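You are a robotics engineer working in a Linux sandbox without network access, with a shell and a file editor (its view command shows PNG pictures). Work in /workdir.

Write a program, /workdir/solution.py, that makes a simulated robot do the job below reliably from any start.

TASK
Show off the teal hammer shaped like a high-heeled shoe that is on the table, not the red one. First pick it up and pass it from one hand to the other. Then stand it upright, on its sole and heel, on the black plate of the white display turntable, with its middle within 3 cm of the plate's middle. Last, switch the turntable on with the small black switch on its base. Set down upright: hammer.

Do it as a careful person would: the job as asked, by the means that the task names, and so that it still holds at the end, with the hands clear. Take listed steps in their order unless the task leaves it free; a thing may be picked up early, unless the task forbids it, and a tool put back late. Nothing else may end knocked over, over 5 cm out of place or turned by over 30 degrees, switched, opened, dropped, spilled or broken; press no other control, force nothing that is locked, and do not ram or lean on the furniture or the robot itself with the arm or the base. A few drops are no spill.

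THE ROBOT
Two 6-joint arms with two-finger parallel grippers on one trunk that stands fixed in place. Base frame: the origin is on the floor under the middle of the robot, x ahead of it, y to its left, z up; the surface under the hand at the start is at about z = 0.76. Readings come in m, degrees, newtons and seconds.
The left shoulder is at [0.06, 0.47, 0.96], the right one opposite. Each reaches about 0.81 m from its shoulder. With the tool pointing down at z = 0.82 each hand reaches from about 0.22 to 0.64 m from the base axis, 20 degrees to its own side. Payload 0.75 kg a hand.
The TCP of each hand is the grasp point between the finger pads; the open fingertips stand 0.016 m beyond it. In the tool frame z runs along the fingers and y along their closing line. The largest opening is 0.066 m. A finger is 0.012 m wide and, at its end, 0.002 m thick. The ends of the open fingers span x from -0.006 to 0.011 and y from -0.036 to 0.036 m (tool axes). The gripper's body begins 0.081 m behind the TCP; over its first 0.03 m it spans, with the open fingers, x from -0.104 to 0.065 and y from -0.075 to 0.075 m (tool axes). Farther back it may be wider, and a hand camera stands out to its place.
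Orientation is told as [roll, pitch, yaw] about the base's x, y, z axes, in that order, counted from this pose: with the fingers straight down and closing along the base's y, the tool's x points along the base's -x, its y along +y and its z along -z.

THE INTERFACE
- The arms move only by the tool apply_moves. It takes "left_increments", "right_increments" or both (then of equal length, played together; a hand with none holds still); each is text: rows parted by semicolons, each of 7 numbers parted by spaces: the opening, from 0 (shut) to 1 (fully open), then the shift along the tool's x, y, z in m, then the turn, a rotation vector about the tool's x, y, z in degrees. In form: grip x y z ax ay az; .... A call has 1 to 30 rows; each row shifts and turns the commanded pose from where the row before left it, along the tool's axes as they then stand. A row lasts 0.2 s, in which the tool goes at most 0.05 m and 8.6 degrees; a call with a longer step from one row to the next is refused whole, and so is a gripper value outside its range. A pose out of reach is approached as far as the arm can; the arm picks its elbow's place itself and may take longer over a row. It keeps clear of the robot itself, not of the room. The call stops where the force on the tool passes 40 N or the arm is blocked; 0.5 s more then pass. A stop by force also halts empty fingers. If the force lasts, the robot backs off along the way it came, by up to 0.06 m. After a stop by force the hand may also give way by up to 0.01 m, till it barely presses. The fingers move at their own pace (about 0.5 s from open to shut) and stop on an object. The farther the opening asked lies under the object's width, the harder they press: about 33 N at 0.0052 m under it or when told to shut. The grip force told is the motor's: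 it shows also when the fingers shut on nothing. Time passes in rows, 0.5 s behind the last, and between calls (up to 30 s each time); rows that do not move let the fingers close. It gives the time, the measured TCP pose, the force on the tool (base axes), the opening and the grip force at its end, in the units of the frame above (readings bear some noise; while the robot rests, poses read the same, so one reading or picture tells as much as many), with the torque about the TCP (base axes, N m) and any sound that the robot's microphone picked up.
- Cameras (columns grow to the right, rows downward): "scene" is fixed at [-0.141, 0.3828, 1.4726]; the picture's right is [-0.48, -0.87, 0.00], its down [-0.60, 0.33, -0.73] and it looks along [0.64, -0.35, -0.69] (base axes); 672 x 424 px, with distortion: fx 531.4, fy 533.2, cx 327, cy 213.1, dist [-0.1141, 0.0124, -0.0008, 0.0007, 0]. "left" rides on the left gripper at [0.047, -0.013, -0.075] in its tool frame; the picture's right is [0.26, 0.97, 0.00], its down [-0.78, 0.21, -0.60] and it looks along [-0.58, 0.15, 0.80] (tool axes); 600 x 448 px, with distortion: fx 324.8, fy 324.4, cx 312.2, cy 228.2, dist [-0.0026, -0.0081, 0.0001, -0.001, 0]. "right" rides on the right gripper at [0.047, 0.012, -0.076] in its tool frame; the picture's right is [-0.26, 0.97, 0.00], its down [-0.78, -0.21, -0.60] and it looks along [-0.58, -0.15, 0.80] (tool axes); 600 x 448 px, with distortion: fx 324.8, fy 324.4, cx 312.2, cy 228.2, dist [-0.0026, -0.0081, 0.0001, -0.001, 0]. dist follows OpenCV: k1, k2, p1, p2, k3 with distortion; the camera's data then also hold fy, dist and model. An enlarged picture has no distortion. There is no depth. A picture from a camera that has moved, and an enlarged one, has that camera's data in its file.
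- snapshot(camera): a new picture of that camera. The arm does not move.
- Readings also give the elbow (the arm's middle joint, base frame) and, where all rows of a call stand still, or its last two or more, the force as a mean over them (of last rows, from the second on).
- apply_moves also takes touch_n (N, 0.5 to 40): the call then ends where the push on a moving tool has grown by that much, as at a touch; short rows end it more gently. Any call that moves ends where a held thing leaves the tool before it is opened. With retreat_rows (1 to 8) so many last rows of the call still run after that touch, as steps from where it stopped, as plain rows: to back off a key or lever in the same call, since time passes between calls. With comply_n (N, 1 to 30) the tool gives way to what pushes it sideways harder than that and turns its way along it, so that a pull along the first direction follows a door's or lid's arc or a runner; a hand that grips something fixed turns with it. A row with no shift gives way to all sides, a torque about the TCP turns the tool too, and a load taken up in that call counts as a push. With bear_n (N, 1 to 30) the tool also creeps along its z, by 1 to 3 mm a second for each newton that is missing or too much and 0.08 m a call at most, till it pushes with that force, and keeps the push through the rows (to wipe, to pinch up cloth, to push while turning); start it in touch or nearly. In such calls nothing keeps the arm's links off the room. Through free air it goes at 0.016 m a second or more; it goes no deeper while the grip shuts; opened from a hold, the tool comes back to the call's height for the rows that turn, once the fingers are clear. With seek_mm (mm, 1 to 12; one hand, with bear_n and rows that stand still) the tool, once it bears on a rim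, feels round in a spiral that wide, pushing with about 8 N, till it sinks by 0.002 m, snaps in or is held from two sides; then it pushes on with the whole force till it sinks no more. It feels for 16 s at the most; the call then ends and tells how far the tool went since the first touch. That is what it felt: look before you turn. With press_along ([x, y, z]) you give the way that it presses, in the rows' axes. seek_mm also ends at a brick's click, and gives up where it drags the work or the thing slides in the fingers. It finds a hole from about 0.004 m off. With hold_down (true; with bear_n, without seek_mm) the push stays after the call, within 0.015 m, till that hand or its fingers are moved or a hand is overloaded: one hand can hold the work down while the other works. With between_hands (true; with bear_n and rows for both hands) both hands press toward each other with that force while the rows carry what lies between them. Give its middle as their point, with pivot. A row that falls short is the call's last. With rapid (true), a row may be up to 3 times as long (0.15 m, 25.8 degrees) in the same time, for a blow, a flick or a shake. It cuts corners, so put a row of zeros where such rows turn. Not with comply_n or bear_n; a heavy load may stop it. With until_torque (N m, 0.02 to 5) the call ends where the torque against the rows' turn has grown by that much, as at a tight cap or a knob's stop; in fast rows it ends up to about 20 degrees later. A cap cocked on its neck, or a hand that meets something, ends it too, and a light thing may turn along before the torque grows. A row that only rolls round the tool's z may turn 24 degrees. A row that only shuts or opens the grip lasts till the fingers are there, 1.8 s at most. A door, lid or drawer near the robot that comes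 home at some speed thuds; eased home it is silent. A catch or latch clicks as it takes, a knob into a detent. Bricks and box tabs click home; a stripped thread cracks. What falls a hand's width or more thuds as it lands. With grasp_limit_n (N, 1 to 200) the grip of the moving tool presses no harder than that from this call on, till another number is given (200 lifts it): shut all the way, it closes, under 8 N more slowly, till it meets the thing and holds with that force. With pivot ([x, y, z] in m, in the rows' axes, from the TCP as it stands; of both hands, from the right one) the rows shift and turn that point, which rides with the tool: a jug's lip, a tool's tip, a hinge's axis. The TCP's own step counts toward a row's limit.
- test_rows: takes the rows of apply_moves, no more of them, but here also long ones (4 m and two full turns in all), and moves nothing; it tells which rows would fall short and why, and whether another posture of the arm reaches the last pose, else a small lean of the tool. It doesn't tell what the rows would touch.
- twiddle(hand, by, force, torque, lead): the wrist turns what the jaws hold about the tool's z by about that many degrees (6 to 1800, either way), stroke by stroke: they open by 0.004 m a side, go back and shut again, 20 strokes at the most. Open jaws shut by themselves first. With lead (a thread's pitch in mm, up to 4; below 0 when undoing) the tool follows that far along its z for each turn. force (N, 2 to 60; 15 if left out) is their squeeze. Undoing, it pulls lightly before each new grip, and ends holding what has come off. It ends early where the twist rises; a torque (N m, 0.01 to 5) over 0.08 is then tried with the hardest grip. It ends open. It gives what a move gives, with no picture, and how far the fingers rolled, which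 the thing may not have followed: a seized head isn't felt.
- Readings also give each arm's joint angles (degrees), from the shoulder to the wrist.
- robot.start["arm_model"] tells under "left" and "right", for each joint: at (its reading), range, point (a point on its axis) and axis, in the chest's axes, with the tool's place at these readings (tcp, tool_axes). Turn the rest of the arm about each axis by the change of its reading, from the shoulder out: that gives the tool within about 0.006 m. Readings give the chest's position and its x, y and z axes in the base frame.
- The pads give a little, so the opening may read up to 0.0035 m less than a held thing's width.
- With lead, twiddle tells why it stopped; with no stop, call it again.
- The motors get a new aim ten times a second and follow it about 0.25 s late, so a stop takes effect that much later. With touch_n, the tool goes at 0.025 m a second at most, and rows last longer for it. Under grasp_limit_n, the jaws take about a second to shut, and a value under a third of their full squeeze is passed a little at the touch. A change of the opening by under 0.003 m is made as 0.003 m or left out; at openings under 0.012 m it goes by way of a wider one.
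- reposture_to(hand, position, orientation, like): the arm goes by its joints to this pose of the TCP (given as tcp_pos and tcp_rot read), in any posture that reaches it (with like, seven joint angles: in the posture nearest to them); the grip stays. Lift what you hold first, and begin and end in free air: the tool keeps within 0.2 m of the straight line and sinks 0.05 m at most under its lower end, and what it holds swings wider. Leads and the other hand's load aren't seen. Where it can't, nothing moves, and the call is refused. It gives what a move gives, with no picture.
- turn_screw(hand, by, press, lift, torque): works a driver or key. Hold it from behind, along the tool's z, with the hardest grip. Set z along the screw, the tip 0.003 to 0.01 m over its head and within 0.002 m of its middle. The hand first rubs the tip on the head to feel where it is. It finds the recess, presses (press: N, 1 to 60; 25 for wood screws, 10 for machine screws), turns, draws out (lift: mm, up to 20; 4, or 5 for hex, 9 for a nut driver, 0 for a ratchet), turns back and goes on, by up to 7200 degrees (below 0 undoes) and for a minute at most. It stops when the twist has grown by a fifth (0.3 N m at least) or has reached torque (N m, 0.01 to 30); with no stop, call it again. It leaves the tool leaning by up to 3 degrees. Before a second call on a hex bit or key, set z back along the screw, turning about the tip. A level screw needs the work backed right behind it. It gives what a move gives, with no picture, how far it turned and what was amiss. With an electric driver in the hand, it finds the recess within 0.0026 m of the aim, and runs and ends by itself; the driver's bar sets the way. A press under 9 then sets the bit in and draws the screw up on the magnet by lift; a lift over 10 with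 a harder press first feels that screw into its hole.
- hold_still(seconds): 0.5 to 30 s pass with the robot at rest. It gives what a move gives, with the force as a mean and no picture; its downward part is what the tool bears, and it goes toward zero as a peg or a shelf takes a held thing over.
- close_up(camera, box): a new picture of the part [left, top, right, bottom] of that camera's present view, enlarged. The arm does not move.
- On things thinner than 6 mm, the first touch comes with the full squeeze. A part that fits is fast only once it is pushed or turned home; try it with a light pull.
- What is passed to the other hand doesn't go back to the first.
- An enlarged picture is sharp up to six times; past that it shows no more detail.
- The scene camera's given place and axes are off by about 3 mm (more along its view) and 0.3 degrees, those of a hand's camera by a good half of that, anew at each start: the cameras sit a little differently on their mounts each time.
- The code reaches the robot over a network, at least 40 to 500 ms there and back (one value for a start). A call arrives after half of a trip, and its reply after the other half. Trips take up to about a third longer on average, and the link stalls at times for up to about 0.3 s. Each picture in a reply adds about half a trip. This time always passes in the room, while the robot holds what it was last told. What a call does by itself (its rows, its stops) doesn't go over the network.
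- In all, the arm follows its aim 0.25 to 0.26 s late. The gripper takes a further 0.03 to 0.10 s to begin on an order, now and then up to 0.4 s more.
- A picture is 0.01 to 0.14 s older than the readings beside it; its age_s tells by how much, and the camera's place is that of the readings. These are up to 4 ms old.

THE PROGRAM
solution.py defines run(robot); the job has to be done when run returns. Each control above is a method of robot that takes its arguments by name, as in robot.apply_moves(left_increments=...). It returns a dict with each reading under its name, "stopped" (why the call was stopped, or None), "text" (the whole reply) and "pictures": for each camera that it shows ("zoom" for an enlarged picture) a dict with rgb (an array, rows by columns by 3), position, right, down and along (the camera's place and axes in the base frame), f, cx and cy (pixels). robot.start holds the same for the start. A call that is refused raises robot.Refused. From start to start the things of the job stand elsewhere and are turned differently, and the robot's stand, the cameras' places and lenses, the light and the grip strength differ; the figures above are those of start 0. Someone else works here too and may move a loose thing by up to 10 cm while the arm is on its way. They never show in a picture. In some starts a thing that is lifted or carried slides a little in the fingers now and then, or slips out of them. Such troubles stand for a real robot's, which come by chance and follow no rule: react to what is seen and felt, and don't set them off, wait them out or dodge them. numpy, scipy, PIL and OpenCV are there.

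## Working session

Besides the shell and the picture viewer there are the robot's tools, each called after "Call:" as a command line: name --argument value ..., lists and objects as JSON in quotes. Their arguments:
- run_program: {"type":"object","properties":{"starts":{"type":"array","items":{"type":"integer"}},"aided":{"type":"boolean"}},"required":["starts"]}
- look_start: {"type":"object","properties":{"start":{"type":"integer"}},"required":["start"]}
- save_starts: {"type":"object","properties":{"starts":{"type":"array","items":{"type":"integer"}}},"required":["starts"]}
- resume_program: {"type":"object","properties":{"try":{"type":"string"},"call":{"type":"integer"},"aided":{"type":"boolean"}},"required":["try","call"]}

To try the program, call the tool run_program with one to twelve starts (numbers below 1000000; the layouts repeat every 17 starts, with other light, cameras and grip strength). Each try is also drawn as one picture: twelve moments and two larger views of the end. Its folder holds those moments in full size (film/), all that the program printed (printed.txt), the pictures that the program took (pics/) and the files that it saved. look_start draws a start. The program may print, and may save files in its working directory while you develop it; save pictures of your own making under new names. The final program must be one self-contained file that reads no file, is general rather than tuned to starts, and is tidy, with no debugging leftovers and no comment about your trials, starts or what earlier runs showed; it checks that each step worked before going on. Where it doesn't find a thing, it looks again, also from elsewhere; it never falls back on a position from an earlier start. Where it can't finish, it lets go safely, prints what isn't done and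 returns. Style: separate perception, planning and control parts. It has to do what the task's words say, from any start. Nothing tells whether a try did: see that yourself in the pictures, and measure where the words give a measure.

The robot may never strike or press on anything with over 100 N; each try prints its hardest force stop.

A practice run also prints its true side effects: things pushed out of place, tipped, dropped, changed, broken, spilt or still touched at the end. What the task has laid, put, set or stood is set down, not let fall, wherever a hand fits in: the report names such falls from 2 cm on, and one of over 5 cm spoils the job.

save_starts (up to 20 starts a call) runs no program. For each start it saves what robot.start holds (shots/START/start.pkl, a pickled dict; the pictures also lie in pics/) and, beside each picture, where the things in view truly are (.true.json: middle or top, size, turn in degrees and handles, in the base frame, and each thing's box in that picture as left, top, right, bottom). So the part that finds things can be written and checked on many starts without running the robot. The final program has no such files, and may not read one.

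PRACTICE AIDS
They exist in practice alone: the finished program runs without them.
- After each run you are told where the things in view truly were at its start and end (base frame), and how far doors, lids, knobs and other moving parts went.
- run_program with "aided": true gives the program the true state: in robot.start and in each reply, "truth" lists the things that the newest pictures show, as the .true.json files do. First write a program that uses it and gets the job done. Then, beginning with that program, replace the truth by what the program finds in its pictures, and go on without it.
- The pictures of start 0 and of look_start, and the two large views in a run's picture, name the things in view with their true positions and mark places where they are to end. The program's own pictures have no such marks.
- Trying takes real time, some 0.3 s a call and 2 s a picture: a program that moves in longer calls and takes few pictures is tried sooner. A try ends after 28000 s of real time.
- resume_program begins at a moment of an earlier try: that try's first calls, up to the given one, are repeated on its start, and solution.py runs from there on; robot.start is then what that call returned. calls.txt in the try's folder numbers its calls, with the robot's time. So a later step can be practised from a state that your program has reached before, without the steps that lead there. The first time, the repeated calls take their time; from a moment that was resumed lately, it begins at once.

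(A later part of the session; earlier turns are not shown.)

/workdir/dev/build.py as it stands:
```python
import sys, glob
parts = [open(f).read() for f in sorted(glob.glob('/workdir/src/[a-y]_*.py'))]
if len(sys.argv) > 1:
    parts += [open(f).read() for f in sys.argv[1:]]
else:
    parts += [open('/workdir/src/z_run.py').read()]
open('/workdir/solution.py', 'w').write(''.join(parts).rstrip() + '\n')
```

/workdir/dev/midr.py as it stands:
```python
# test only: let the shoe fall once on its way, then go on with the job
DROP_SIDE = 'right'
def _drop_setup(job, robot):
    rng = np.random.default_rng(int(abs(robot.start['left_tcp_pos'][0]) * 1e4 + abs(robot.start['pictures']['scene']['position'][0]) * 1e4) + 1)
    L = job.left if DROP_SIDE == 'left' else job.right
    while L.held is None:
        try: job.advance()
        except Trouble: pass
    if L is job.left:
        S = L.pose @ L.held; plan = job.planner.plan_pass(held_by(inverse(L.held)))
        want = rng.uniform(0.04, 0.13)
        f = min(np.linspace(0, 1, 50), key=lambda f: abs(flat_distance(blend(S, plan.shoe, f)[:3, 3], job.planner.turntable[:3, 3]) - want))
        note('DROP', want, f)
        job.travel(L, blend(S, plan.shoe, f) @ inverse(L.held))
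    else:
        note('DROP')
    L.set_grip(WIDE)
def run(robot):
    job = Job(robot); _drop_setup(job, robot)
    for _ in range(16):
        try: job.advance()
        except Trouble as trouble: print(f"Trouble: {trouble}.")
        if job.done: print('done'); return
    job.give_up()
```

Call:
run_program --starts '[300,301,302,303,304,305,306,307,308,309,310,311]'

```text
start 300: the program ran to its end; ended at 96 s after 87 calls; force stops 0; side effects: none; picture: runs/022_start300/film.png
truly, at the start (base frame, m): shoe hammer middle [0.462, 0.32, 0.798], turned 0.0 degrees; turntable top top [0.47, 0.05, 0.801], turned 180.0 degrees; turntable switch middle [0.375, 0.051, 0.784], turned to -10.0 degrees (shut -10.0, open 10.0); turntable plate middle [0.47, 0.05, 0.797], turned to 0.0 degrees (shut 0.0, open 360.0); shoe hammer middle [0.435, -0.128, 0.798], turned 0.0 degrees; display turntable middle [0.45, 0.05, 0.776], turned 180.0 degrees; stock box lid middle [0.52, 0.745, 0.815], turned -98.0 degrees; stock box middle [0.52, 0.745, 0.79], turned -98.0 degrees; order pad middle [0.32, 0.776, 0.766], turned -86.0 degrees
truly, at the end (base frame, m): shoe hammer middle [0.474, 0.039, 0.839], turned -55.0 degrees; turntable top top [0.469, 0.051, 0.801], turned 36.0 degrees; turntable switch middle [0.374, 0.052, 0.784], turned to 10.0 degrees (shut -10.0, open 10.0); stock box lid middle [0.4, -0.476, 0.815], turned -89.0 degrees; shoe hammer middle [0.435, -0.128, 0.798], turned 0.0 degrees; stock box middle [0.4, -0.476, 0.79], turned -89.0 degrees; turntable plate middle [0.469, 0.051, 0.797], turned to 217.0 degrees (shut 0.0, open 360.0); display turntable middle [0.449, 0.051, 0.776], turned 179.0 degrees
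truly, parts that move: turntable switch turns from -10 (shut) to 10 (open) degrees: -10 at the start, -10 to 10 on the way, 10 at the end; turntable plate turns from 0 (shut) to 360 (open) degrees: 0 at the start, 0 to 217 on the way, 217 at the end
Trouble: the shoe isn't seen where it was.
The shoe has been passed and stands on the turning plate.

start 301: the program ran to its end; ended at 98 s after 98 calls; force stops 0; side effects: none; picture: runs/022_start301/film.png
truly, at the start (base frame, m): shoe hammer middle [0.526, 0.269, 0.798], turned 0.0 degrees; turntable top top [0.47, 0.05, 0.801], turned 180.0 degrees; turntable switch middle [0.375, 0.051, 0.784], turned to -10.0 degrees (shut -10.0, open 10.0); shoe hammer middle [0.435, -0.112, 0.798], turned 0.0 degrees; turntable plate middle [0.47, 0.05, 0.797], turned to 0.0 degrees (shut 0.0, open 360.0); display turntable middle [0.45, 0.05, 0.776], turned 180.0 degrees; stock box lid middle [0.52, 0.745, 0.815], turned -98.0 degrees; stock box middle [0.52, 0.745, 0.79], turned -98.0 degrees
truly, at the end (base frame, m): shoe hammer middle [0.481, 0.044, 0.839], turned -24.0 degrees; turntable top top [0.469, 0.051, 0.801], turned 76.0 degrees; turntable switch middle [0.374, 0.052, 0.784], turned to 10.0 degrees (shut -10.0, open 10.0); stock box lid middle [0.4, -0.476, 0.815], turned -89.0 degrees; shoe hammer middle [0.435, -0.112, 0.798], turned 0.0 degrees; stock box middle [0.4, -0.476, 0.79], turned -89.0 degrees; turntable plate middle [0.469, 0.051, 0.797], turned to 256.6 degrees (shut 0.0, open 360.0); display turntable middle [0.449, 0.051, 0.776], turned 179.0 degrees
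truly, parts that move: turntable switch turns from -10 (shut) to 10 (open) degrees: -10 at the start, -10 to 10 on the way, 10 at the end; turntable plate turns from 0 (shut) to 360 (open) degrees: 0 at the start, -0.1 to 256.6 on the way, 256.6 at the end
The shoe has been passed and stands on the turning plate.

start 302: the program ran to its end; ended at 99 s after 84 calls; force stops 0; side effects: none; picture: runs/022_start302/film.png
truly, at the start (base frame, m): shoe hammer middle [0.481, 0.278, 0.798], turned 0.0 degrees; turntable top top [0.47, 0.05, 0.801], turned 180.0 degrees; turntable switch middle [0.375, 0.051, 0.784], turned to -10.0 degrees (shut -10.0, open 10.0); turntable plate middle [0.47, 0.05, 0.797], turned to 0.0 degrees (shut 0.0, open 360.0); display turntable middle [0.45, 0.05, 0.776], turned 180.0 degrees; shoe hammer middle [0.435, -0.239, 0.798], turned 0.0 degrees
truly, at the end (base frame, m): shoe hammer middle [0.485, 0.048, 0.839], turned 9.0 degrees; turntable top top [0.471, 0.05, 0.801], turned 110.0 degrees; turntable switch middle [0.376, 0.049, 0.784], turned to 10.0 degrees (shut -10.0, open 10.0); shoe hammer middle [0.435, -0.239, 0.798], turned 0.0 degrees; stock box lid middle [0.4, -0.476, 0.815], turned -89.0 degrees; stock box middle [0.4, -0.476, 0.79], turned -89.0 degrees; turntable plate middle [0.471, 0.05, 0.797], turned to 290.0 degrees (shut 0.0, open 360.0); display turntable middle [0.451, 0.05, 0.776], turned -180.0 degrees
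truly, parts that move: turntable switch turns from -10 (shut) to 10 (open) degrees: -10 at the start, -10 to 10 on the way, 10 at the end; turntable plate turns from 0 (shut) to 360 (open) degrees: 0 at the start, 0 to 290 on the way, 290 at the end
The shoe has been passed and stands on the turning plate.

start 303: the program ran to its end; ended at 104 s after 82 calls; force stops 0; side effects: none; picture: runs/022_start303/film.png
truly, at the start (base frame, m): shoe hammer middle [0.482, 0.227, 0.798], turned 0.0 degrees; turntable top top [0.47, 0.1, 0.801], turned 180.0 degrees; turntable switch middle [0.375, 0.101, 0.784], turned to -10.0 degrees (shut -10.0, open 10.0); shoe hammer middle [0.435, -0.198, 0.798], turned 0.0 degrees; turntable plate middle [0.47, 0.1, 0.797], turned to 0.0 degrees (shut 0.0, open 360.0); display turntable middle [0.45, 0.1, 0.776], turned 180.0 degrees
truly, at the end (base frame, m): shoe hammer middle [0.484, 0.098, 0.839], turned -4.0 degrees; turntable top top [0.469, 0.101, 0.801], turned 116.0 degrees; turntable switch middle [0.374, 0.101, 0.784], turned to 10.0 degrees (shut -10.0, open 10.0); stock box lid middle [0.4, -0.426, 0.815], turned -89.0 degrees; shoe hammer middle [0.435, -0.198, 0.798], turned 0.0 degrees; stock box middle [0.4, -0.426, 0.79], turned -89.0 degrees
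truly, parts that move: turntable switch turns from -10 (shut) to 10 (open) degrees: -10 at the start, -10 to 10 on the way, 10 at the end; turntable plate turns from 0 (shut) to 360 (open) degrees: 0 at the start, -0.6 to 42.7 on the way, 42.7 at the end
The shoe has been passed and stands on the turning plate.

start 304: the program ran to its end; ended at 94 s after 86 calls; force stops 0; side effects: none; picture: runs/022_start304/film.png
truly, at the start (base frame, m): shoe hammer middle [0.437, 0.18, 0.798], turned 0.0 degrees; turntable top top [0.47, 0.05, 0.801], turned 180.0 degrees; turntable switch middle [0.375, 0.051, 0.784], turned to -10.0 degrees (shut -10.0, open 10.0); shoe hammer middle [0.435, -0.166, 0.798], turned 0.0 degrees; turntable plate middle [0.47, 0.05, 0.797], turned to 0.0 degrees (shut 0.0, open 360.0); display turntable middle [0.45, 0.05, 0.776], turned 180.0 degrees; stock box lid middle [0.52, 0.745, 0.815], turned -98.0 degrees
truly, at the end (base frame, m): shoe hammer middle [0.479, 0.04, 0.839], turned -46.0 degrees; turntable top top [0.47, 0.05, 0.801], turned 56.0 degrees; turntable switch middle [0.375, 0.05, 0.784], turned to 10.0 degrees (shut -10.0, open 10.0); shoe hammer middle [0.435, -0.166, 0.798], turned 0.0 degrees; stock box lid middle [0.4, -0.476, 0.815], turned -89.0 degrees; stock box middle [0.4, -0.476, 0.79], turned -89.0 degrees; turntable plate middle [0.47, 0.05, 0.797], turned to 236.2 degrees (shut 0.0, open 360.0); display turntable middle [0.45, 0.051, 0.776], turned 180.0 degrees
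truly, parts that move: turntable switch turns from -10 (shut) to 10 (open) degrees: -10 at the start, -10 to 10 on the way, 10 at the end; turntable plate turns from 0 (shut) to 360 (open) degrees: 0 at the start, 0 to 236.2 on the way, 236.2 at the end
The shoe has been passed and stands on the turning plate.

start 305: the program ran to its end; ended at 119 s after 80 calls; force stops 0; side effects: none; picture: runs/022_start305/film.png
truly, at the start (base frame, m): shoe hammer middle [0.347, 0.387, 0.798], turned 0.0 degrees; turntable top top [0.47, 0.05, 0.801], turned 180.0 degrees; turntable switch middle [0.375, 0.051, 0.784], turned to -10.0 degrees (shut -10.0, open 10.0); shoe hammer middle [0.435, -0.177, 0.798], turned 0.0 degrees; turntable plate middle [0.47, 0.05, 0.797], turned to 0.0 degrees (shut 0.0, open 360.0); display turntable middle [0.45, 0.05, 0.776], turned 180.0 degrees
truly, at the end (base frame, m): shoe hammer middle [0.47, 0.065, 0.839], turned 94.0 degrees; turntable top top [0.47, 0.051, 0.801], turned -164.0 degrees; turntable switch middle [0.375, 0.052, 0.784], turned to 10.0 degrees (shut -10.0, open 10.0); shoe hammer middle [0.435, -0.177, 0.798], turned 0.0 degrees; stock box lid middle [0.4, -0.476, 0.815], turned -89.0 degrees; stock box middle [0.4, -0.476, 0.79], turned -89.0 degrees; turntable plate middle [0.47, 0.051, 0.797], turned to 377.1 degrees (shut 0.0, open 360.0); display turntable middle [0.45, 0.051, 0.776], turned 179.0 degrees
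truly, parts that move: turntable switch turns from -10 (shut) to 10 (open) degrees: -10 at the start, -10 to 10 on the way, 10 at the end; turntable plate turns from 0 (shut) to 360 (open) degrees: 0 at the start, 0 to 377.1 on the way, 377.1 at the end
The shoe has been passed and stands on the turning plate.

start 306: the program ran to its end; ended at 76 s after 79 calls; force stops 0; side effects: none; picture: runs/022_start306/film.png
truly, at the start (base frame, m): shoe hammer middle [0.384, 0.336, 0.798], turned 0.0 degrees; turntable top top [0.47, 0.1, 0.801], turned 180.0 degrees; turntable switch middle [0.375, 0.101, 0.784], turned to -10.0 degrees (shut -10.0, open 10.0); turntable plate middle [0.47, 0.1, 0.797], turned to 0.0 degrees (shut 0.0, open 360.0); display turntable middle [0.45, 0.1, 0.776], turned 180.0 degrees; shoe hammer middle [0.435, -0.24, 0.798], turned 0.0 degrees; stock box lid middle [0.4, -0.426, 0.815], turned -89.0 degrees
truly, at the end (base frame, m): shoe hammer middle [0.468, 0.084, 0.839], turned -93.0 degrees; turntable top top [0.47, 0.1, 0.801], turned 28.0 degrees; turntable switch middle [0.375, 0.1, 0.784], turned to 10.0 degrees (shut -10.0, open 10.0); stock box lid middle [0.4, -0.426, 0.815], turned -89.0 degrees; shoe hammer middle [0.435, -0.24, 0.798], turned 0.0 degrees; stock box middle [0.4, -0.426, 0.79], turned -89.0 degrees; turntable plate middle [0.47, 0.1, 0.797], turned to 208.3 degrees (shut 0.0, open 360.0); display turntable middle [0.45, 0.1, 0.776], turned 180.0 degrees
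truly, parts that move: turntable switch turns from -10 (shut) to 10 (open) degrees: -10 at the start, -10 to 10 on the way, 10 at the end; turntable plate turns from 0 (shut) to 360 (open) degrees: 0 at the start, 0 to 208.3 on the way, 208.3 at the end
The shoe has been passed and stands on the turning plate.

start 307: the program ran to its end; ended at 96 s after 88 calls; force stops 0; side effects: none; picture: runs/022_start307/film.png
truly, at the start (base frame, m): shoe hammer middle [0.474, 0.321, 0.798], turned 0.0 degrees; turntable top top [0.47, 0.05, 0.801], turned 180.0 degrees; turntable switch middle [0.375, 0.051, 0.784], turned to -10.0 degrees (shut -10.0, open 10.0); turntable plate middle [0.47, 0.05, 0.797], turned to 0.0 degrees (shut 0.0, open 360.0); display turntable middle [0.45, 0.05, 0.776], turned 180.0 degrees; shoe hammer middle [0.435, -0.293, 0.798], turned 0.0 degrees
truly, at the end (base frame, m): shoe hammer middle [0.474, 0.037, 0.839], turned -59.0 degrees; turntable top top [0.469, 0.051, 0.801], turned 42.0 degrees; turntable switch middle [0.374, 0.052, 0.784], turned to 10.0 degrees (shut -10.0, open 10.0); shoe hammer middle [0.435, -0.293, 0.798], turned 0.0 degrees; stock box lid middle [0.4, -0.476, 0.815], turned -89.0 degrees; stock box middle [0.4, -0.476, 0.79], turned -89.0 degrees; turntable plate middle [0.469, 0.051, 0.797], turned to 223.4 degrees (shut 0.0, open 360.0); display turntable middle [0.449, 0.051, 0.776], turned 179.0 degrees
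truly, parts that move: turntable switch turns from -10 (shut) to 10 (open) degrees: -10 at the start, -10 to 10 on the way, 10 at the end; turntable plate turns from 0 (shut) to 360 (open) degrees: 0 at the start, 0 to 223.4 on the way, 223.4 at the end
Trouble: the shoe isn't seen where it was.
The shoe has been passed and stands on the turning plate.

start 308: the program ran to its end; ended at 94 s after 88 calls; force stops 0; side effects: none; picture: runs/022_start308/film.png
truly, at the start (base frame, m): shoe hammer middle [0.399, 0.331, 0.798], turned 0.0 degrees; turntable top top [0.47, 0.15, 0.801], turned 180.0 degrees; turntable switch middle [0.375, 0.151, 0.784], turned to -10.0 degrees (shut -10.0, open 10.0); shoe hammer middle [0.487, -0.11, 0.798], turned 0.0 degrees; turntable plate middle [0.47, 0.15, 0.797], turned to 0.0 degrees (shut 0.0, open 360.0); display turntable middle [0.45, 0.15, 0.776], turned 180.0 degrees; stock box lid middle [0.4, -0.376, 0.815], turned -89.0 degrees; stock box middle [0.4, -0.376, 0.79], turned -89.0 degrees
truly, at the end (base frame, m): shoe hammer middle [0.469, 0.133, 0.839], turned -97.0 degrees; turntable switch middle [0.375, 0.151, 0.784], turned to 10.0 degrees (shut -10.0, open 10.0); stock box lid middle [0.4, -0.376, 0.815], turned -89.0 degrees; stock box middle [0.4, -0.376, 0.79], turned -89.0 degrees; turntable plate middle [0.47, 0.151, 0.797], turned to 204.6 degrees (shut 0.0, open 360.0); display turntable middle [0.45, 0.151, 0.776], turned 180.0 degrees; shoe hammer middle [0.487, -0.11, 0.798], turned 0.0 degrees
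truly, parts that move: turntable switch turns from -10 (shut) to 10 (open) degrees: -10 at the start, -10 to 10 on the way, 10 at the end; turntable plate turns from 0 (shut) to 360 (open) degrees: 0 at the start, 0 to 204.6 on the way, 204.6 at the end
Trouble: the shoe isn't seen where it was.
The shoe has been passed and stands on the turning plate.

start 309: the program ran to its end; ended at 113 s after 87 calls; force stops 0; side effects: none; picture: runs/022_start309/film.png
truly, at the start (base frame, m): shoe hammer middle [0.48, 0.321, 0.798], turned 0.0 degrees; turntable top top [0.47, 0.1, 0.801], turned 180.0 degrees; turntable switch middle [0.375, 0.101, 0.784], turned to -10.0 degrees (shut -10.0, open 10.0); turntable plate middle [0.47, 0.1, 0.797], turned to 0.0 degrees (shut 0.0, open 360.0); display turntable middle [0.45, 0.1, 0.776], turned 180.0 degrees; shoe hammer middle [0.435, -0.197, 0.798], turned 0.0 degrees; stock box lid middle [0.4, -0.426, 0.815], turned -89.0 degrees
truly, at the end (base frame, m): shoe hammer middle [0.483, 0.107, 0.839], turned 32.0 degrees; turntable top top [0.469, 0.101, 0.801], turned 152.0 degrees; turntable switch middle [0.374, 0.101, 0.784], turned to 10.0 degrees (shut -10.0, open 10.0); stock box lid middle [0.4, -0.426, 0.815], turned -89.0 degrees; shoe hammer middle [0.435, -0.197, 0.798], turned 0.0 degrees; stock box middle [0.4, -0.426, 0.79], turned -89.0 degrees; turntable plate middle [0.469, 0.101, 0.797], turned to 332.6 degrees (shut 0.0, open 360.0); display turntable middle [0.449, 0.101, 0.776], turned 179.0 degrees
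truly, parts that move: turntable switch turns from -10 (shut) to 10 (open) degrees: -10 at the start, -10 to 10 on the way, 10 at the end; turntable plate turns from 0 (shut) to 360 (open) degrees: 0 at the start, 0 to 332.6 on the way, 332.6 at the end
The shoe has been passed and stands on the turning plate.

start 310: the program ran to its end; ended at 80 s after 78 calls; force stops 0; side effects: none; picture: runs/022_start310/film.png
truly, at the start (base frame, m): shoe hammer middle [0.509, 0.363, 0.798], turned 0.0 degrees; turntable top top [0.47, 0.05, 0.801], turned 180.0 degrees; turntable switch middle [0.375, 0.051, 0.784], turned to -10.0 degrees (shut -10.0, open 10.0); turntable plate middle [0.47, 0.05, 0.797], turned to 0.0 degrees (shut 0.0, open 360.0); display turntable middle [0.45, 0.05, 0.776], turned 180.0 degrees; shoe hammer middle [0.488, -0.21, 0.798], turned 0.0 degrees
truly, at the end (base frame, m): shoe hammer middle [0.477, 0.038, 0.839], turned -61.0 degrees; turntable top top [0.47, 0.05, 0.801], turned 39.0 degrees; turntable switch middle [0.375, 0.05, 0.784], turned to 10.0 degrees (shut -10.0, open 10.0); stock box lid middle [0.4, -0.476, 0.815], turned -89.0 degrees; shoe hammer middle [0.488, -0.21, 0.798], turned 0.0 degrees; stock box middle [0.4, -0.476, 0.79], turned -89.0 degrees; turntable plate middle [0.47, 0.05, 0.797], turned to 219.4 degrees (shut 0.0, open 360.0); display turntable middle [0.45, 0.051, 0.776], turned 180.0 degrees
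truly, parts that move: turntable switch turns from -10 (shut) to 10 (open) degrees: -10 at the start, -10 to 10 on the way, 10 at the end; turntable plate turns from 0 (shut) to 360 (open) degrees: 0 at the start, -0.5 to 219.4 on the way, 219.4 at the end
The shoe has been passed and stands on the turning plate.

start 311: the program ran to its end; ended at 92 s after 82 calls; force stops 0; side effects: none; picture: runs/022_start311/film.png
truly, at the start (base frame, m): shoe hammer middle [0.391, 0.238, 0.798], turned 0.0 degrees; turntable top top [0.47, 0.1, 0.801], turned 180.0 degrees; turntable switch middle [0.375, 0.101, 0.784], turned to -10.0 degrees (shut -10.0, open 10.0); turntable plate middle [0.47, 0.1, 0.797], turned to 0.0 degrees (shut 0.0, open 360.0); shoe hammer middle [0.489, -0.16, 0.798], turned 0.0 degrees; display turntable middle [0.45, 0.1, 0.776], turned 180.0 degrees; stock box lid middle [0.52, 0.795, 0.815], turned -98.0 degrees
truly, at the end (base frame, m): shoe hammer middle [0.472, 0.085, 0.839], turned -70.0 degrees; turntable top top [0.47, 0.101, 0.801], turned 50.0 degrees; turntable switch middle [0.375, 0.101, 0.784], turned to 10.0 degrees (shut -10.0, open 10.0); stock box lid middle [0.4, -0.426, 0.815], turned -89.0 degrees; stock box middle [0.4, -0.426, 0.79], turned -89.0 degrees; shoe hammer middle [0.489, -0.16, 0.798], turned 0.0 degrees; turntable plate middle [0.47, 0.101, 0.797], turned to 230.5 degrees (shut 0.0, open 360.0); display turntable middle [0.45, 0.101, 0.776], turned 179.0 degrees
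truly, parts that move: turntable switch turns from -10 (shut) to 10 (open) degrees: -10 at the start, -10 to 10 on the way, 10 at the end; turntable plate turns from 0 (shut) to 360 (open) degrees: 0 at the start, 0 to 230.5 on the way, 230.5 at the end
The shoe has been passed and stands on the turning plate.
```

```bash
cd /workdir; cp solution.py old/solution_022.py; python3 - <<'E'
import numpy as np
ends=[((.474,.039),(.469,.051)),((.481,.044),(.469,.051)),((.485,.048),(.471,.05)),((.484,.098),(.469,.101)),((.479,.04),(.47,.05)),((.47,.065),(.47,.051)),((.468,.084),(.47,.1)),((.474,.037),(.469,.051)),((.469,.133),(.47,.151)),((.483,.107),(.469,.101)),((.477,.038),(.47,.05)),((.472,.085),(.47,.101))]
print([round(float(np.hypot(a[0]-b[0],a[1]-b[1])),3) for a,b in ends])
E
ls runs/022_start303; cat runs/022_start303/calls.txt | cut -c1-150 | tail -30
```

```text
[0.013, 0.014, 0.014, 0.015, 0.013, 0.014, 0.016, 0.015, 0.018, 0.015, 0.014, 0.016]
calls.txt
film
film.png
pics
printed.txt
solution.py
53 58.4 s apply_moves
54 59.6 s apply_moves
55 61.7 s apply_moves
56 63.3 s apply_moves
57 68.5 s apply_moves
58 73.0 s apply_moves
59 73.2 s close_up
60 74.6 s hold_still
61 74.8 s close_up
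62 76.7 s hold_still
63 76.9 s close_up
64 77.3 s close_up
65 79.3 s apply_moves
66 85.0 s apply_moves
67 85.9 s apply_moves
68 86.1 s snapshot
69 87.5 s apply_moves
70 87.7 s snapshot
71 88.9 s apply_moves
72 89.1 s snapshot
73 90.2 s apply_moves
74 91.3 s apply_moves
75 94.0 s apply_moves
76 99.8 s apply_moves
77 101.1 s hold_still
78 101.3 s close_up
79 103.2 s hold_still
80 103.5 s close_up
81 103.9 s close_up
82 104.3 s close_up
```

View /workdir/runs/022_start303/film.png

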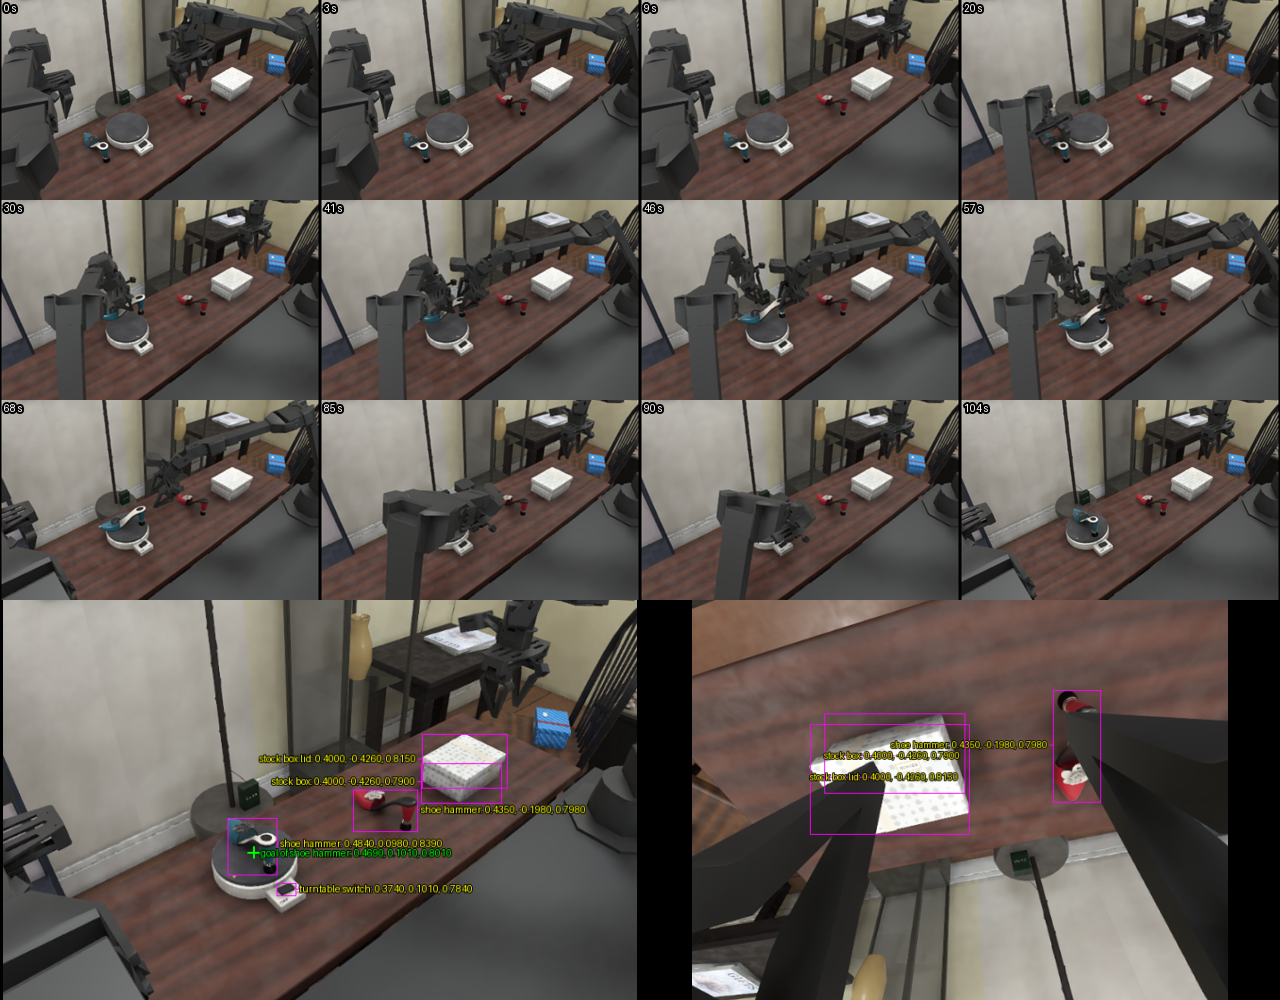

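```bash
cd /workdir; python3 dev/build.py dev/midr.py dev/tail.py; cat dev/after.sh; cat dev/sum.py | head -40
```

```text
python3 /workdir/dev/sum.py $1; for s in /workdir/runs/$1*; do basename $s; grep  "SETUP\|DROP\|FOUND shoe\|PICK\|PUT\|PASS\|grip .* 0.0 0.0[0-9]" $s/notes.txt | sed -n '/SETUP\|DROP/,/PASS\|PUT right/p' | cut -c1-170; echo; done
import sys,glob,re
for d in sorted(glob.glob(f'/workdir/runs/{sys.argv[1]}*')):
    try: L=open(d+'/notes.txt').read().splitlines()
    except Exception: continue
    out=[];mins=[]
    for l in L:
        w=l.split()
        if len(w)<3: out.append(l); continue
        if w[2] in('PICK','PUT'): out.append('%s:%s-%s'%(w[0],w[2],w[3][0]))
        elif w[2] in('PASS','SWITCH','END'): out.append(w[0]+':'+w[2])
        elif w[2]=='TROUBLE': out.append(w[0]+':!'+' '.join(w[3:])[:60]+'!')
        elif w[2]=='confirm' and w[3]=='False': out.append(w[0]+':unconfirmed')
        elif w[2]=='Traceback': out.append('CRASH')
        elif w[2]=='track':
            if float(w[5])<0.65: out.append('%s:(%s %s)'%(w[0],w[3],w[5]))
            elif w[3]=='shoe':
                v=[float(x) for x in re.search(r'd \[(.*?)\]',l).group(1).split()]
        elif w[2]=='held':
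            v=[float(x) for x in re.search(r'\[(.*?)\]',l).group(1).split()]
            if mins and mins[0]==w[3] and max(abs(a-b) for a,b in zip(v,mins[1]))>0.005 and int(w[0])-mins[2]<9: out.append('%s:slid%s%s'%(w[0],w[3][0],[round((a-b)*1000) for a,b in zip(v,mins[1])]))
            mins=[w[3],v,int(w[0])]
    print(d.split('/')[-1],' '.join(out))
```

Call:
run_program --starts '[0,2,3,5,6,9]' --aided true

```text
start 0: the program ran to its end; ended at 154 s after 100 calls; force stops 0; side effects: none; picture: runs/023_start0/film.png
truly, at the start (base frame, m): shoe hammer middle [0.384, 0.336, 0.798], turned 0.0 degrees; turntable top top [0.47, 0.1, 0.801], turned 180.0 degrees; turntable switch middle [0.375, 0.101, 0.784], turned to -10.0 degrees (shut -10.0, open 10.0); turntable plate middle [0.47, 0.1, 0.797], turned to 0.0 degrees (shut 0.0, open 360.0); display turntable middle [0.45, 0.1, 0.776], turned 180.0 degrees; shoe hammer middle [0.435, -0.24, 0.798], turned 0.0 degrees; stock box lid middle [0.4, -0.426, 0.815], turned -89.0 degrees
truly, at the end (base frame, m): shoe hammer middle [0.486, 0.103, 0.839], turned 35.0 degrees; turntable top top [0.469, 0.1, 0.801], turned 146.0 degrees; turntable switch middle [0.374, 0.101, 0.784], turned to 10.0 degrees (shut -10.0, open 10.0); stock box lid middle [0.4, -0.426, 0.815], turned -89.0 degrees; shoe hammer middle [0.435, -0.24, 0.798], turned 0.0 degrees; stock box middle [0.4, -0.426, 0.79], turned -89.0 degrees
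truly, parts that move: turntable switch turns from -10 (shut) to 10 (open) degrees: -10 at the start, -10 to 10 on the way, 10 at the end; turntable plate turns from 0 (shut) to 360 (open) degrees: 0 at the start, 0 to 39.5 on the way, 39.5 at the end
done

start 2: the program ran to its end; ended at 101 s after 94 calls; force stops 1, the hardest at 40 N; side effects: none; picture: runs/023_start2/film.png
truly, at the start (base frame, m): shoe hammer middle [0.399, 0.331, 0.798], turned 0.0 degrees; turntable top top [0.47, 0.15, 0.801], turned 180.0 degrees; turntable switch middle [0.375, 0.151, 0.784], turned to -10.0 degrees (shut -10.0, open 10.0); shoe hammer middle [0.487, -0.11, 0.798], turned 0.0 degrees; turntable plate middle [0.47, 0.15, 0.797], turned to 0.0 degrees (shut 0.0, open 360.0); display turntable middle [0.45, 0.15, 0.776], turned 180.0 degrees; stock box lid middle [0.4, -0.376, 0.815], turned -89.0 degrees; stock box middle [0.4, -0.376, 0.79], turned -89.0 degrees
truly, at the end (base frame, m): shoe hammer middle [0.466, 0.137, 0.839], turned -116.0 degrees; turntable top top [0.469, 0.15, 0.801], turned 14.0 degrees; turntable switch middle [0.374, 0.151, 0.784], turned to 10.0 degrees (shut -10.0, open 10.0); stock box lid middle [0.4, -0.376, 0.815], turned -89.0 degrees; stock box middle [0.4, -0.376, 0.79], turned -89.0 degrees; turntable plate middle [0.469, 0.15, 0.797], turned to 194.4 degrees (shut 0.0, open 360.0); shoe hammer middle [0.487, -0.11, 0.798], turned 0.0 degrees; display turntable middle [0.449, 0.15, 0.776], turned 179.0 degrees
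truly, parts that move: turntable switch turns from -10 (shut) to 10 (open) degrees: -10 at the start, -10 to 10 on the way, 10 at the end; turntable plate turns from 0 (shut) to 360 (open) degrees: 0 at the start, -0.2 to 194.4 on the way, 194.4 at the end
Trouble: the right arm was stopped: stopped in row 3 (right hand): the force on the tool passed its limit at 40 N (the readings are from after the stop); the commanded pose is now the measured one.
done

start 3: the program ran to its end; ended at 113 s after 107 calls; force stops 0; side effects: none; picture: runs/023_start3/film.png
truly, at the start (base frame, m): shoe hammer middle [0.48, 0.321, 0.798], turned 0.0 degrees; turntable top top [0.47, 0.1, 0.801], turned 180.0 degrees; turntable switch middle [0.375, 0.101, 0.784], turned to -10.0 degrees (shut -10.0, open 10.0); turntable plate middle [0.47, 0.1, 0.797], turned to 0.0 degrees (shut 0.0, open 360.0); display turntable middle [0.45, 0.1, 0.776], turned 180.0 degrees; shoe hammer middle [0.435, -0.197, 0.798], turned 0.0 degrees
truly, at the end (base frame, m): shoe hammer middle [0.474, 0.093, 0.839], turned -82.0 degrees; turntable top top [0.469, 0.101, 0.801], turned 29.0 degrees; turntable switch middle [0.374, 0.101, 0.784], turned to 10.0 degrees (shut -10.0, open 10.0); stock box lid middle [0.4, -0.426, 0.815], turned -89.0 degrees; shoe hammer middle [0.435, -0.197, 0.798], turned 0.0 degrees; stock box middle [0.4, -0.426, 0.79], turned -89.0 degrees; turntable plate middle [0.469, 0.101, 0.797], turned to 209.4 degrees (shut 0.0, open 360.0); display turntable middle [0.449, 0.101, 0.776], turned 179.0 degrees
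truly, parts that move: turntable switch turns from -10 (shut) to 10 (open) degrees: -10 at the start, -10 to 10 on the way, 10 at the end; turntable plate turns from 0 (shut) to 360 (open) degrees: 0 at the start, -0.1 to 209.4 on the way, 209.4 at the end
done

start 5: the program ran to its end; ended at 113 s after 99 calls; force stops 0; side effects: none; picture: runs/023_start5/film.png
truly, at the start (base frame, m): shoe hammer middle [0.391, 0.238, 0.798], turned 0.0 degrees; turntable top top [0.47, 0.1, 0.801], turned 180.0 degrees; turntable switch middle [0.375, 0.101, 0.784], turned to -10.0 degrees (shut -10.0, open 10.0); turntable plate middle [0.47, 0.1, 0.797], turned to 0.0 degrees (shut 0.0, open 360.0); display turntable middle [0.45, 0.1, 0.776], turned 180.0 degrees; shoe hammer middle [0.489, -0.16, 0.798], turned 0.0 degrees
truly, at the end (base frame, m): shoe hammer middle [0.483, 0.091, 0.839], turned -39.0 degrees; turntable switch middle [0.376, 0.1, 0.784], turned to 10.0 degrees (shut -10.0, open 10.0); stock box lid middle [0.4, -0.426, 0.815], turned -89.0 degrees; stock box middle [0.4, -0.426, 0.79], turned -89.0 degrees; shoe hammer middle [0.489, -0.16, 0.798], turned 0.0 degrees
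truly, parts that move: turntable switch turns from -10 (shut) to 10 (open) degrees: -10 at the start, -10 to 10 on the way, 10 at the end; turntable plate turns from 0 (shut) to 360 (open) degrees: 0 at the start, -0.1 to 43.8 on the way, 43.8 at the end
done

start 6: the program ran to its end; ended at 129 s after 92 calls; force stops 0; side effects: none; picture: runs/023_start6/film.png
truly, at the start (base frame, m): shoe hammer middle [0.394, 0.372, 0.798], turned 0.0 degrees; turntable top top [0.47, 0.05, 0.801], turned 180.0 degrees; turntable switch middle [0.375, 0.051, 0.784], turned to -10.0 degrees (shut -10.0, open 10.0); turntable plate middle [0.47, 0.05, 0.797], turned to 0.0 degrees (shut 0.0, open 360.0); display turntable middle [0.45, 0.05, 0.776], turned 180.0 degrees; shoe hammer middle [0.326, -0.21, 0.798], turned 0.0 degrees; stock box lid middle [0.52, 0.745, 0.815], turned -98.0 degrees
truly, at the end (base frame, m): shoe hammer middle [0.486, 0.056, 0.839], turned -5.0 degrees; turntable top top [0.47, 0.051, 0.801], turned 96.0 degrees; turntable switch middle [0.375, 0.052, 0.784], turned to 10.0 degrees (shut -10.0, open 10.0); shoe hammer middle [0.326, -0.21, 0.798], turned 0.0 degrees; stock box lid middle [0.4, -0.476, 0.815], turned -89.0 degrees; stock box middle [0.4, -0.476, 0.79], turned -89.0 degrees; turntable plate middle [0.47, 0.051, 0.797], turned to 276.4 degrees (shut 0.0, open 360.0); display turntable middle [0.45, 0.051, 0.776], turned 179.0 degrees
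truly, parts that move: turntable switch turns from -10 (shut) to 10 (open) degrees: -10 at the start, -10 to 10 on the way, 10 at the end; turntable plate turns from 0 (shut) to 360 (open) degrees: 0 at the start, 0 to 276.4 on the way, 276.4 at the end
done

start 9: the program ran to its end; ended at 105 s after 93 calls; force stops 0; side effects: none; picture: runs/023_start9/film.png
truly, at the start (base frame, m): shoe hammer middle [0.394, 0.186, 0.798], turned 0.0 degrees; turntable top top [0.47, 0.05, 0.801], turned 180.0 degrees; turntable switch middle [0.375, 0.051, 0.784], turned to -10.0 degrees (shut -10.0, open 10.0); turntable plate middle [0.47, 0.05, 0.797], turned to 0.0 degrees (shut 0.0, open 360.0); display turntable middle [0.45, 0.05, 0.776], turned 180.0 degrees; shoe hammer middle [0.397, -0.21, 0.798], turned 0.0 degrees
truly, at the end (base frame, m): shoe hammer middle [0.48, 0.042, 0.839], turned -57.0 degrees; turntable top top [0.47, 0.051, 0.801], turned 41.0 degrees; turntable switch middle [0.375, 0.052, 0.784], turned to 10.0 degrees (shut -10.0, open 10.0); shoe hammer middle [0.397, -0.21, 0.798], turned 0.0 degrees; stock box lid middle [0.4, -0.476, 0.815], turned -89.0 degrees; stock box middle [0.4, -0.476, 0.79], turned -89.0 degrees; turntable plate middle [0.47, 0.051, 0.797], turned to 222.0 degrees (shut 0.0, open 360.0); display turntable middle [0.45, 0.051, 0.776], turned 179.0 degrees
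truly, parts that move: turntable switch turns from -10 (shut) to 10 (open) degrees: -10 at the start, -10 to 10 on the way, 10 at the end; turntable plate turns from 0 (shut) to 360 (open) degrees: 0 at the start, -2.6 to 222 on the way, 222 at the end
done
```

```bash
cd /workdir; bash dev/after.sh 023 2>&1 | cut -c1-200 | head -70; grep -n -B14 -A8 TROUBLE runs/023_start2/notes.txt | cut -c1-210
```

```text
023_start0 7:PICK-l 23:PASS 48:PICK-r 63:PUT-r 82:SWITCH 100:END
023_start2 7:PICK-l 19:PASS 43:PICK-r 55:PUT-r 56:!the right arm was stopped: stopped in row 3 (right hand): th! 57:PUT-r 77:SWITCH 94:END
023_start3 7:PICK-l 9:(shoe 0.11) 9:!the shoe isn't seen where it was! 19:PICK-l 31:PASS 58:PICK-r 70:PUT-r 90:SWITCH 107:END
023_start5 7:PICK-l 19:PASS 43:PICK-r 60:PUT-r 81:SWITCH 99:END
023_start6 7:PICK-l 19:PASS 43:PICK-r 55:PUT-r 75:SWITCH 92:END
023_start9 7:PICK-l 19:PASS 44:PICK-r 56:PUT-r 76:SWITCH 93:END
023_start0
 39  57.8 DROP
 48  75.2 FOUND shoe ('[0.4906 0.1049 0.7992] [-0.  -0.  61.3]', [0.491, 0.1054, 0.8372]) TRUE [0.485, 0.106, 0.839] yaw 61.0 tilt 0
 48  75.2 PICK right [-0.0611  0.      0.0624] [  0. -36.   0.] 0.066
 60  94.4   grip right 0.0 0.0287
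 63  97.0 PUT right [0.4839 0.1099 0.799 ] [ 0.  0. 70.]

023_start2
 34  35.6 DROP
 43  51.9 FOUND shoe ('[0.4831 0.1574 0.8003] [ 0.  -0.  49.8]', [0.4836, 0.1579, 0.8383]) TRUE [0.481, 0.16, 0.839] yaw 50.0 tilt 0
 43  51.9 PICK right [-0.0607  0.      0.0631] [  0. -42.   0.] 0.066
 52  62.2   grip right 0.0 0.0292
 55  64.1 PUT right [0.479  0.156  0.8001] [ 0.  0. 50.]

023_start3
 49  51.9 DROP
 58  65.3 FOUND shoe ('[0.4676 0.1079 0.7994] [ 0.   0.1 70.2]', [0.4679, 0.1085, 0.8375]) TRUE [0.473, 0.108, 0.839] yaw 70.0 tilt 0
 58  65.3 PICK right [-0.0611  0.      0.0624] [  0. -36.   0.] 0.066
 67  75.2   grip right 0.0 0.0289
 70  76.8 PUT right [0.4673 0.1099 0.7993] [ 0.  0. 70.]

023_start5
 34  38.3 DROP
 43  53.0 FOUND shoe ('[0.473  0.1167 0.8023] [ 0.1  0.1 60.9]', [0.4734, 0.1173, 0.8404]) TRUE [0.482, 0.114, 0.839] yaw 61.0 tilt 0
 43  53.0 PICK right [-0.0611  0.      0.0624] [  0. -36.   0.] 0.066
 57  68.0   grip right 0.0 0.0308
 60  69.7 PUT right [0.4712 0.1123 0.8024] [ 0.  0. 60.]

023_start6
 34  48.4 DROP
 43  63.7 FOUND shoe ('[0.4662 0.0725 0.7986] [-0.   0.1 80.9]', [0.4663, 0.0733, 0.8367]) TRUE [0.47, 0.069, 0.839] yaw 81.0 tilt 0
 43  63.7 PICK right [-0.0611  0.      0.0624] [  0. -36.   0.] 0.066
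 52  77.3   grip right 0.0 0.029
 55  79.7 PUT right [0.466  0.0669 0.7985] [ 0.  0. 80.]

023_start9
 35  40.8 DROP
 44  54.6 FOUND shoe ('[0.4722 0.0583 0.8026] [-0.   0.1 78.9]', [0.4723, 0.059, 0.8406]) TRUE [0.468, 0.06, 0.839] yaw 80.0 tilt 0
 44  54.6 PICK right [-0.0611  0.      0.0624] [  0. -36.   0.] 0.066
 53  65.0   grip right 0.0 0.0303
 56  66.7 PUT right [0.473  0.0596 0.8023] [ 0.  0. 80.]

80- 49  59.1    track shoe m 0.93 sh 0.89 d [0.1 0.1 0.2] [-0.  -0.1  0.2] | belief [0.4836 0.1579 0.8383] 49.8 0.0 TRUE [0.481, 0.16, 0.839] yaw 50.0 tilt 0
81- 49  59.1    bias right [  2.5 -12.2   2.3] [-0.2  1.9  3.2]
82- 50  60.3       move right 2 miss [-1.2  0.8 -1.1] [-0.1  0.2 -0.2] op 0.066 F [-14.4, -23.8, 1.7] 
83- 51  60.3    track shoe m 0.82 sh 0.91 d [ 0.5  0.  -0.5] [-0.2 -0.2  0.1] | belief [0.4836 0.1579 0.8383] 49.8 0.0 TRUE [0.481, 0.16, 0.839] yaw 50.0 tilt 0
84- 51  60.3    bias right [  2.4 -11.9   1.7] [-0.4  1.9  3.4]
85- 52  62.2       move right 2 miss [ 1.8 -0.2  0.1] [-0.  -0.2 -0.2] op 0.0292 F [-8.3, -14.2, 3.9] 
86- 52  62.2   grip right 0.0 0.0292
87- 53  62.2    track shoe m 0.76 sh 0.74 d [ 0.7  1.4 -2.3] [-1.4  0.3  0.1] | belief [0.4836 0.1579 0.8383] 49.8 0.0 TRUE [0.481, 0.16, 0.839] yaw 50.0 tilt 1
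88- 53  62.2    held right None [-0.0623 -0.0003  0.0636] [  1.2 -43.1  -1.4]
89- 54  64.1       move right 4 miss [ -2.5  -3.  -27.5] [-1.7  1.3  0.1] op 0.0292 F [-0.8, 0.8, -12.9] 
90- 55  64.1    track shoe m 0.81 sh 0.72 d [-0.1  0.8  1.4] [ 0.6 -1.1  0.1] | belief [0.481  0.1556 0.8561] 50.0 3.4 TRUE [0.479, 0.157, 0.861] yaw 50.0 tilt 2
91- 55  64.1    held right None [-0.0622 -0.001   0.0634] [  1.8 -41.9  -1.9]
92- 55  64.1 PUT right [0.479  0.156  0.8001] [ 0.  0. 50.]
93- 55  64.1   travel right [0.44  0.108 0.904]
94: 56  65.6 TROUBLE the right arm was stopped: stopped in row 3 (right hand): the force on the tool passed its limit at 40 N (the readings are from after the stop); the commanded pose is now the measured one
95- 57  65.6    track shoe m 0.73 sh 0.73 d [-1.  -0.4  2.3] [ 1.  -0.8  0.1] | belief [0.4788 0.1527 0.8494] 50.0 2.9 TRUE [0.477, 0.154, 0.852] yaw 50.0 tilt 2
96- 57  65.6    held right None [-0.0606 -0.0013  0.0626] [  1.7 -40.6  -2. ]
97- 57  65.6 PUT right [0.479  0.156  0.8001] [ 0.  0. 50.]
98- 57  65.6   travel right [0.441 0.109 0.903]
99- 58  67.3       move right 3 miss [ -0.9   0.2 -11.8] [-1.2  0.7  0.3] op 0.0292 F [0.0, -1.1, -6.1] 
100- 59  67.3    track shoe m 0.83 sh 0.74 d [ 1.5  0.9 -3.4] [-1.6  0.8  0.3] | belief [0.478  0.1564 0.8649] 50.3 1.3 TRUE [0.477, 0.157, 0.866] yaw 50.0 tilt 2
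101- 59  67.3    held right None [-0.0632 -0.0005  0.064 ] [  2.3 -42.4  -2.7]
102- 59  67.3   watch
```

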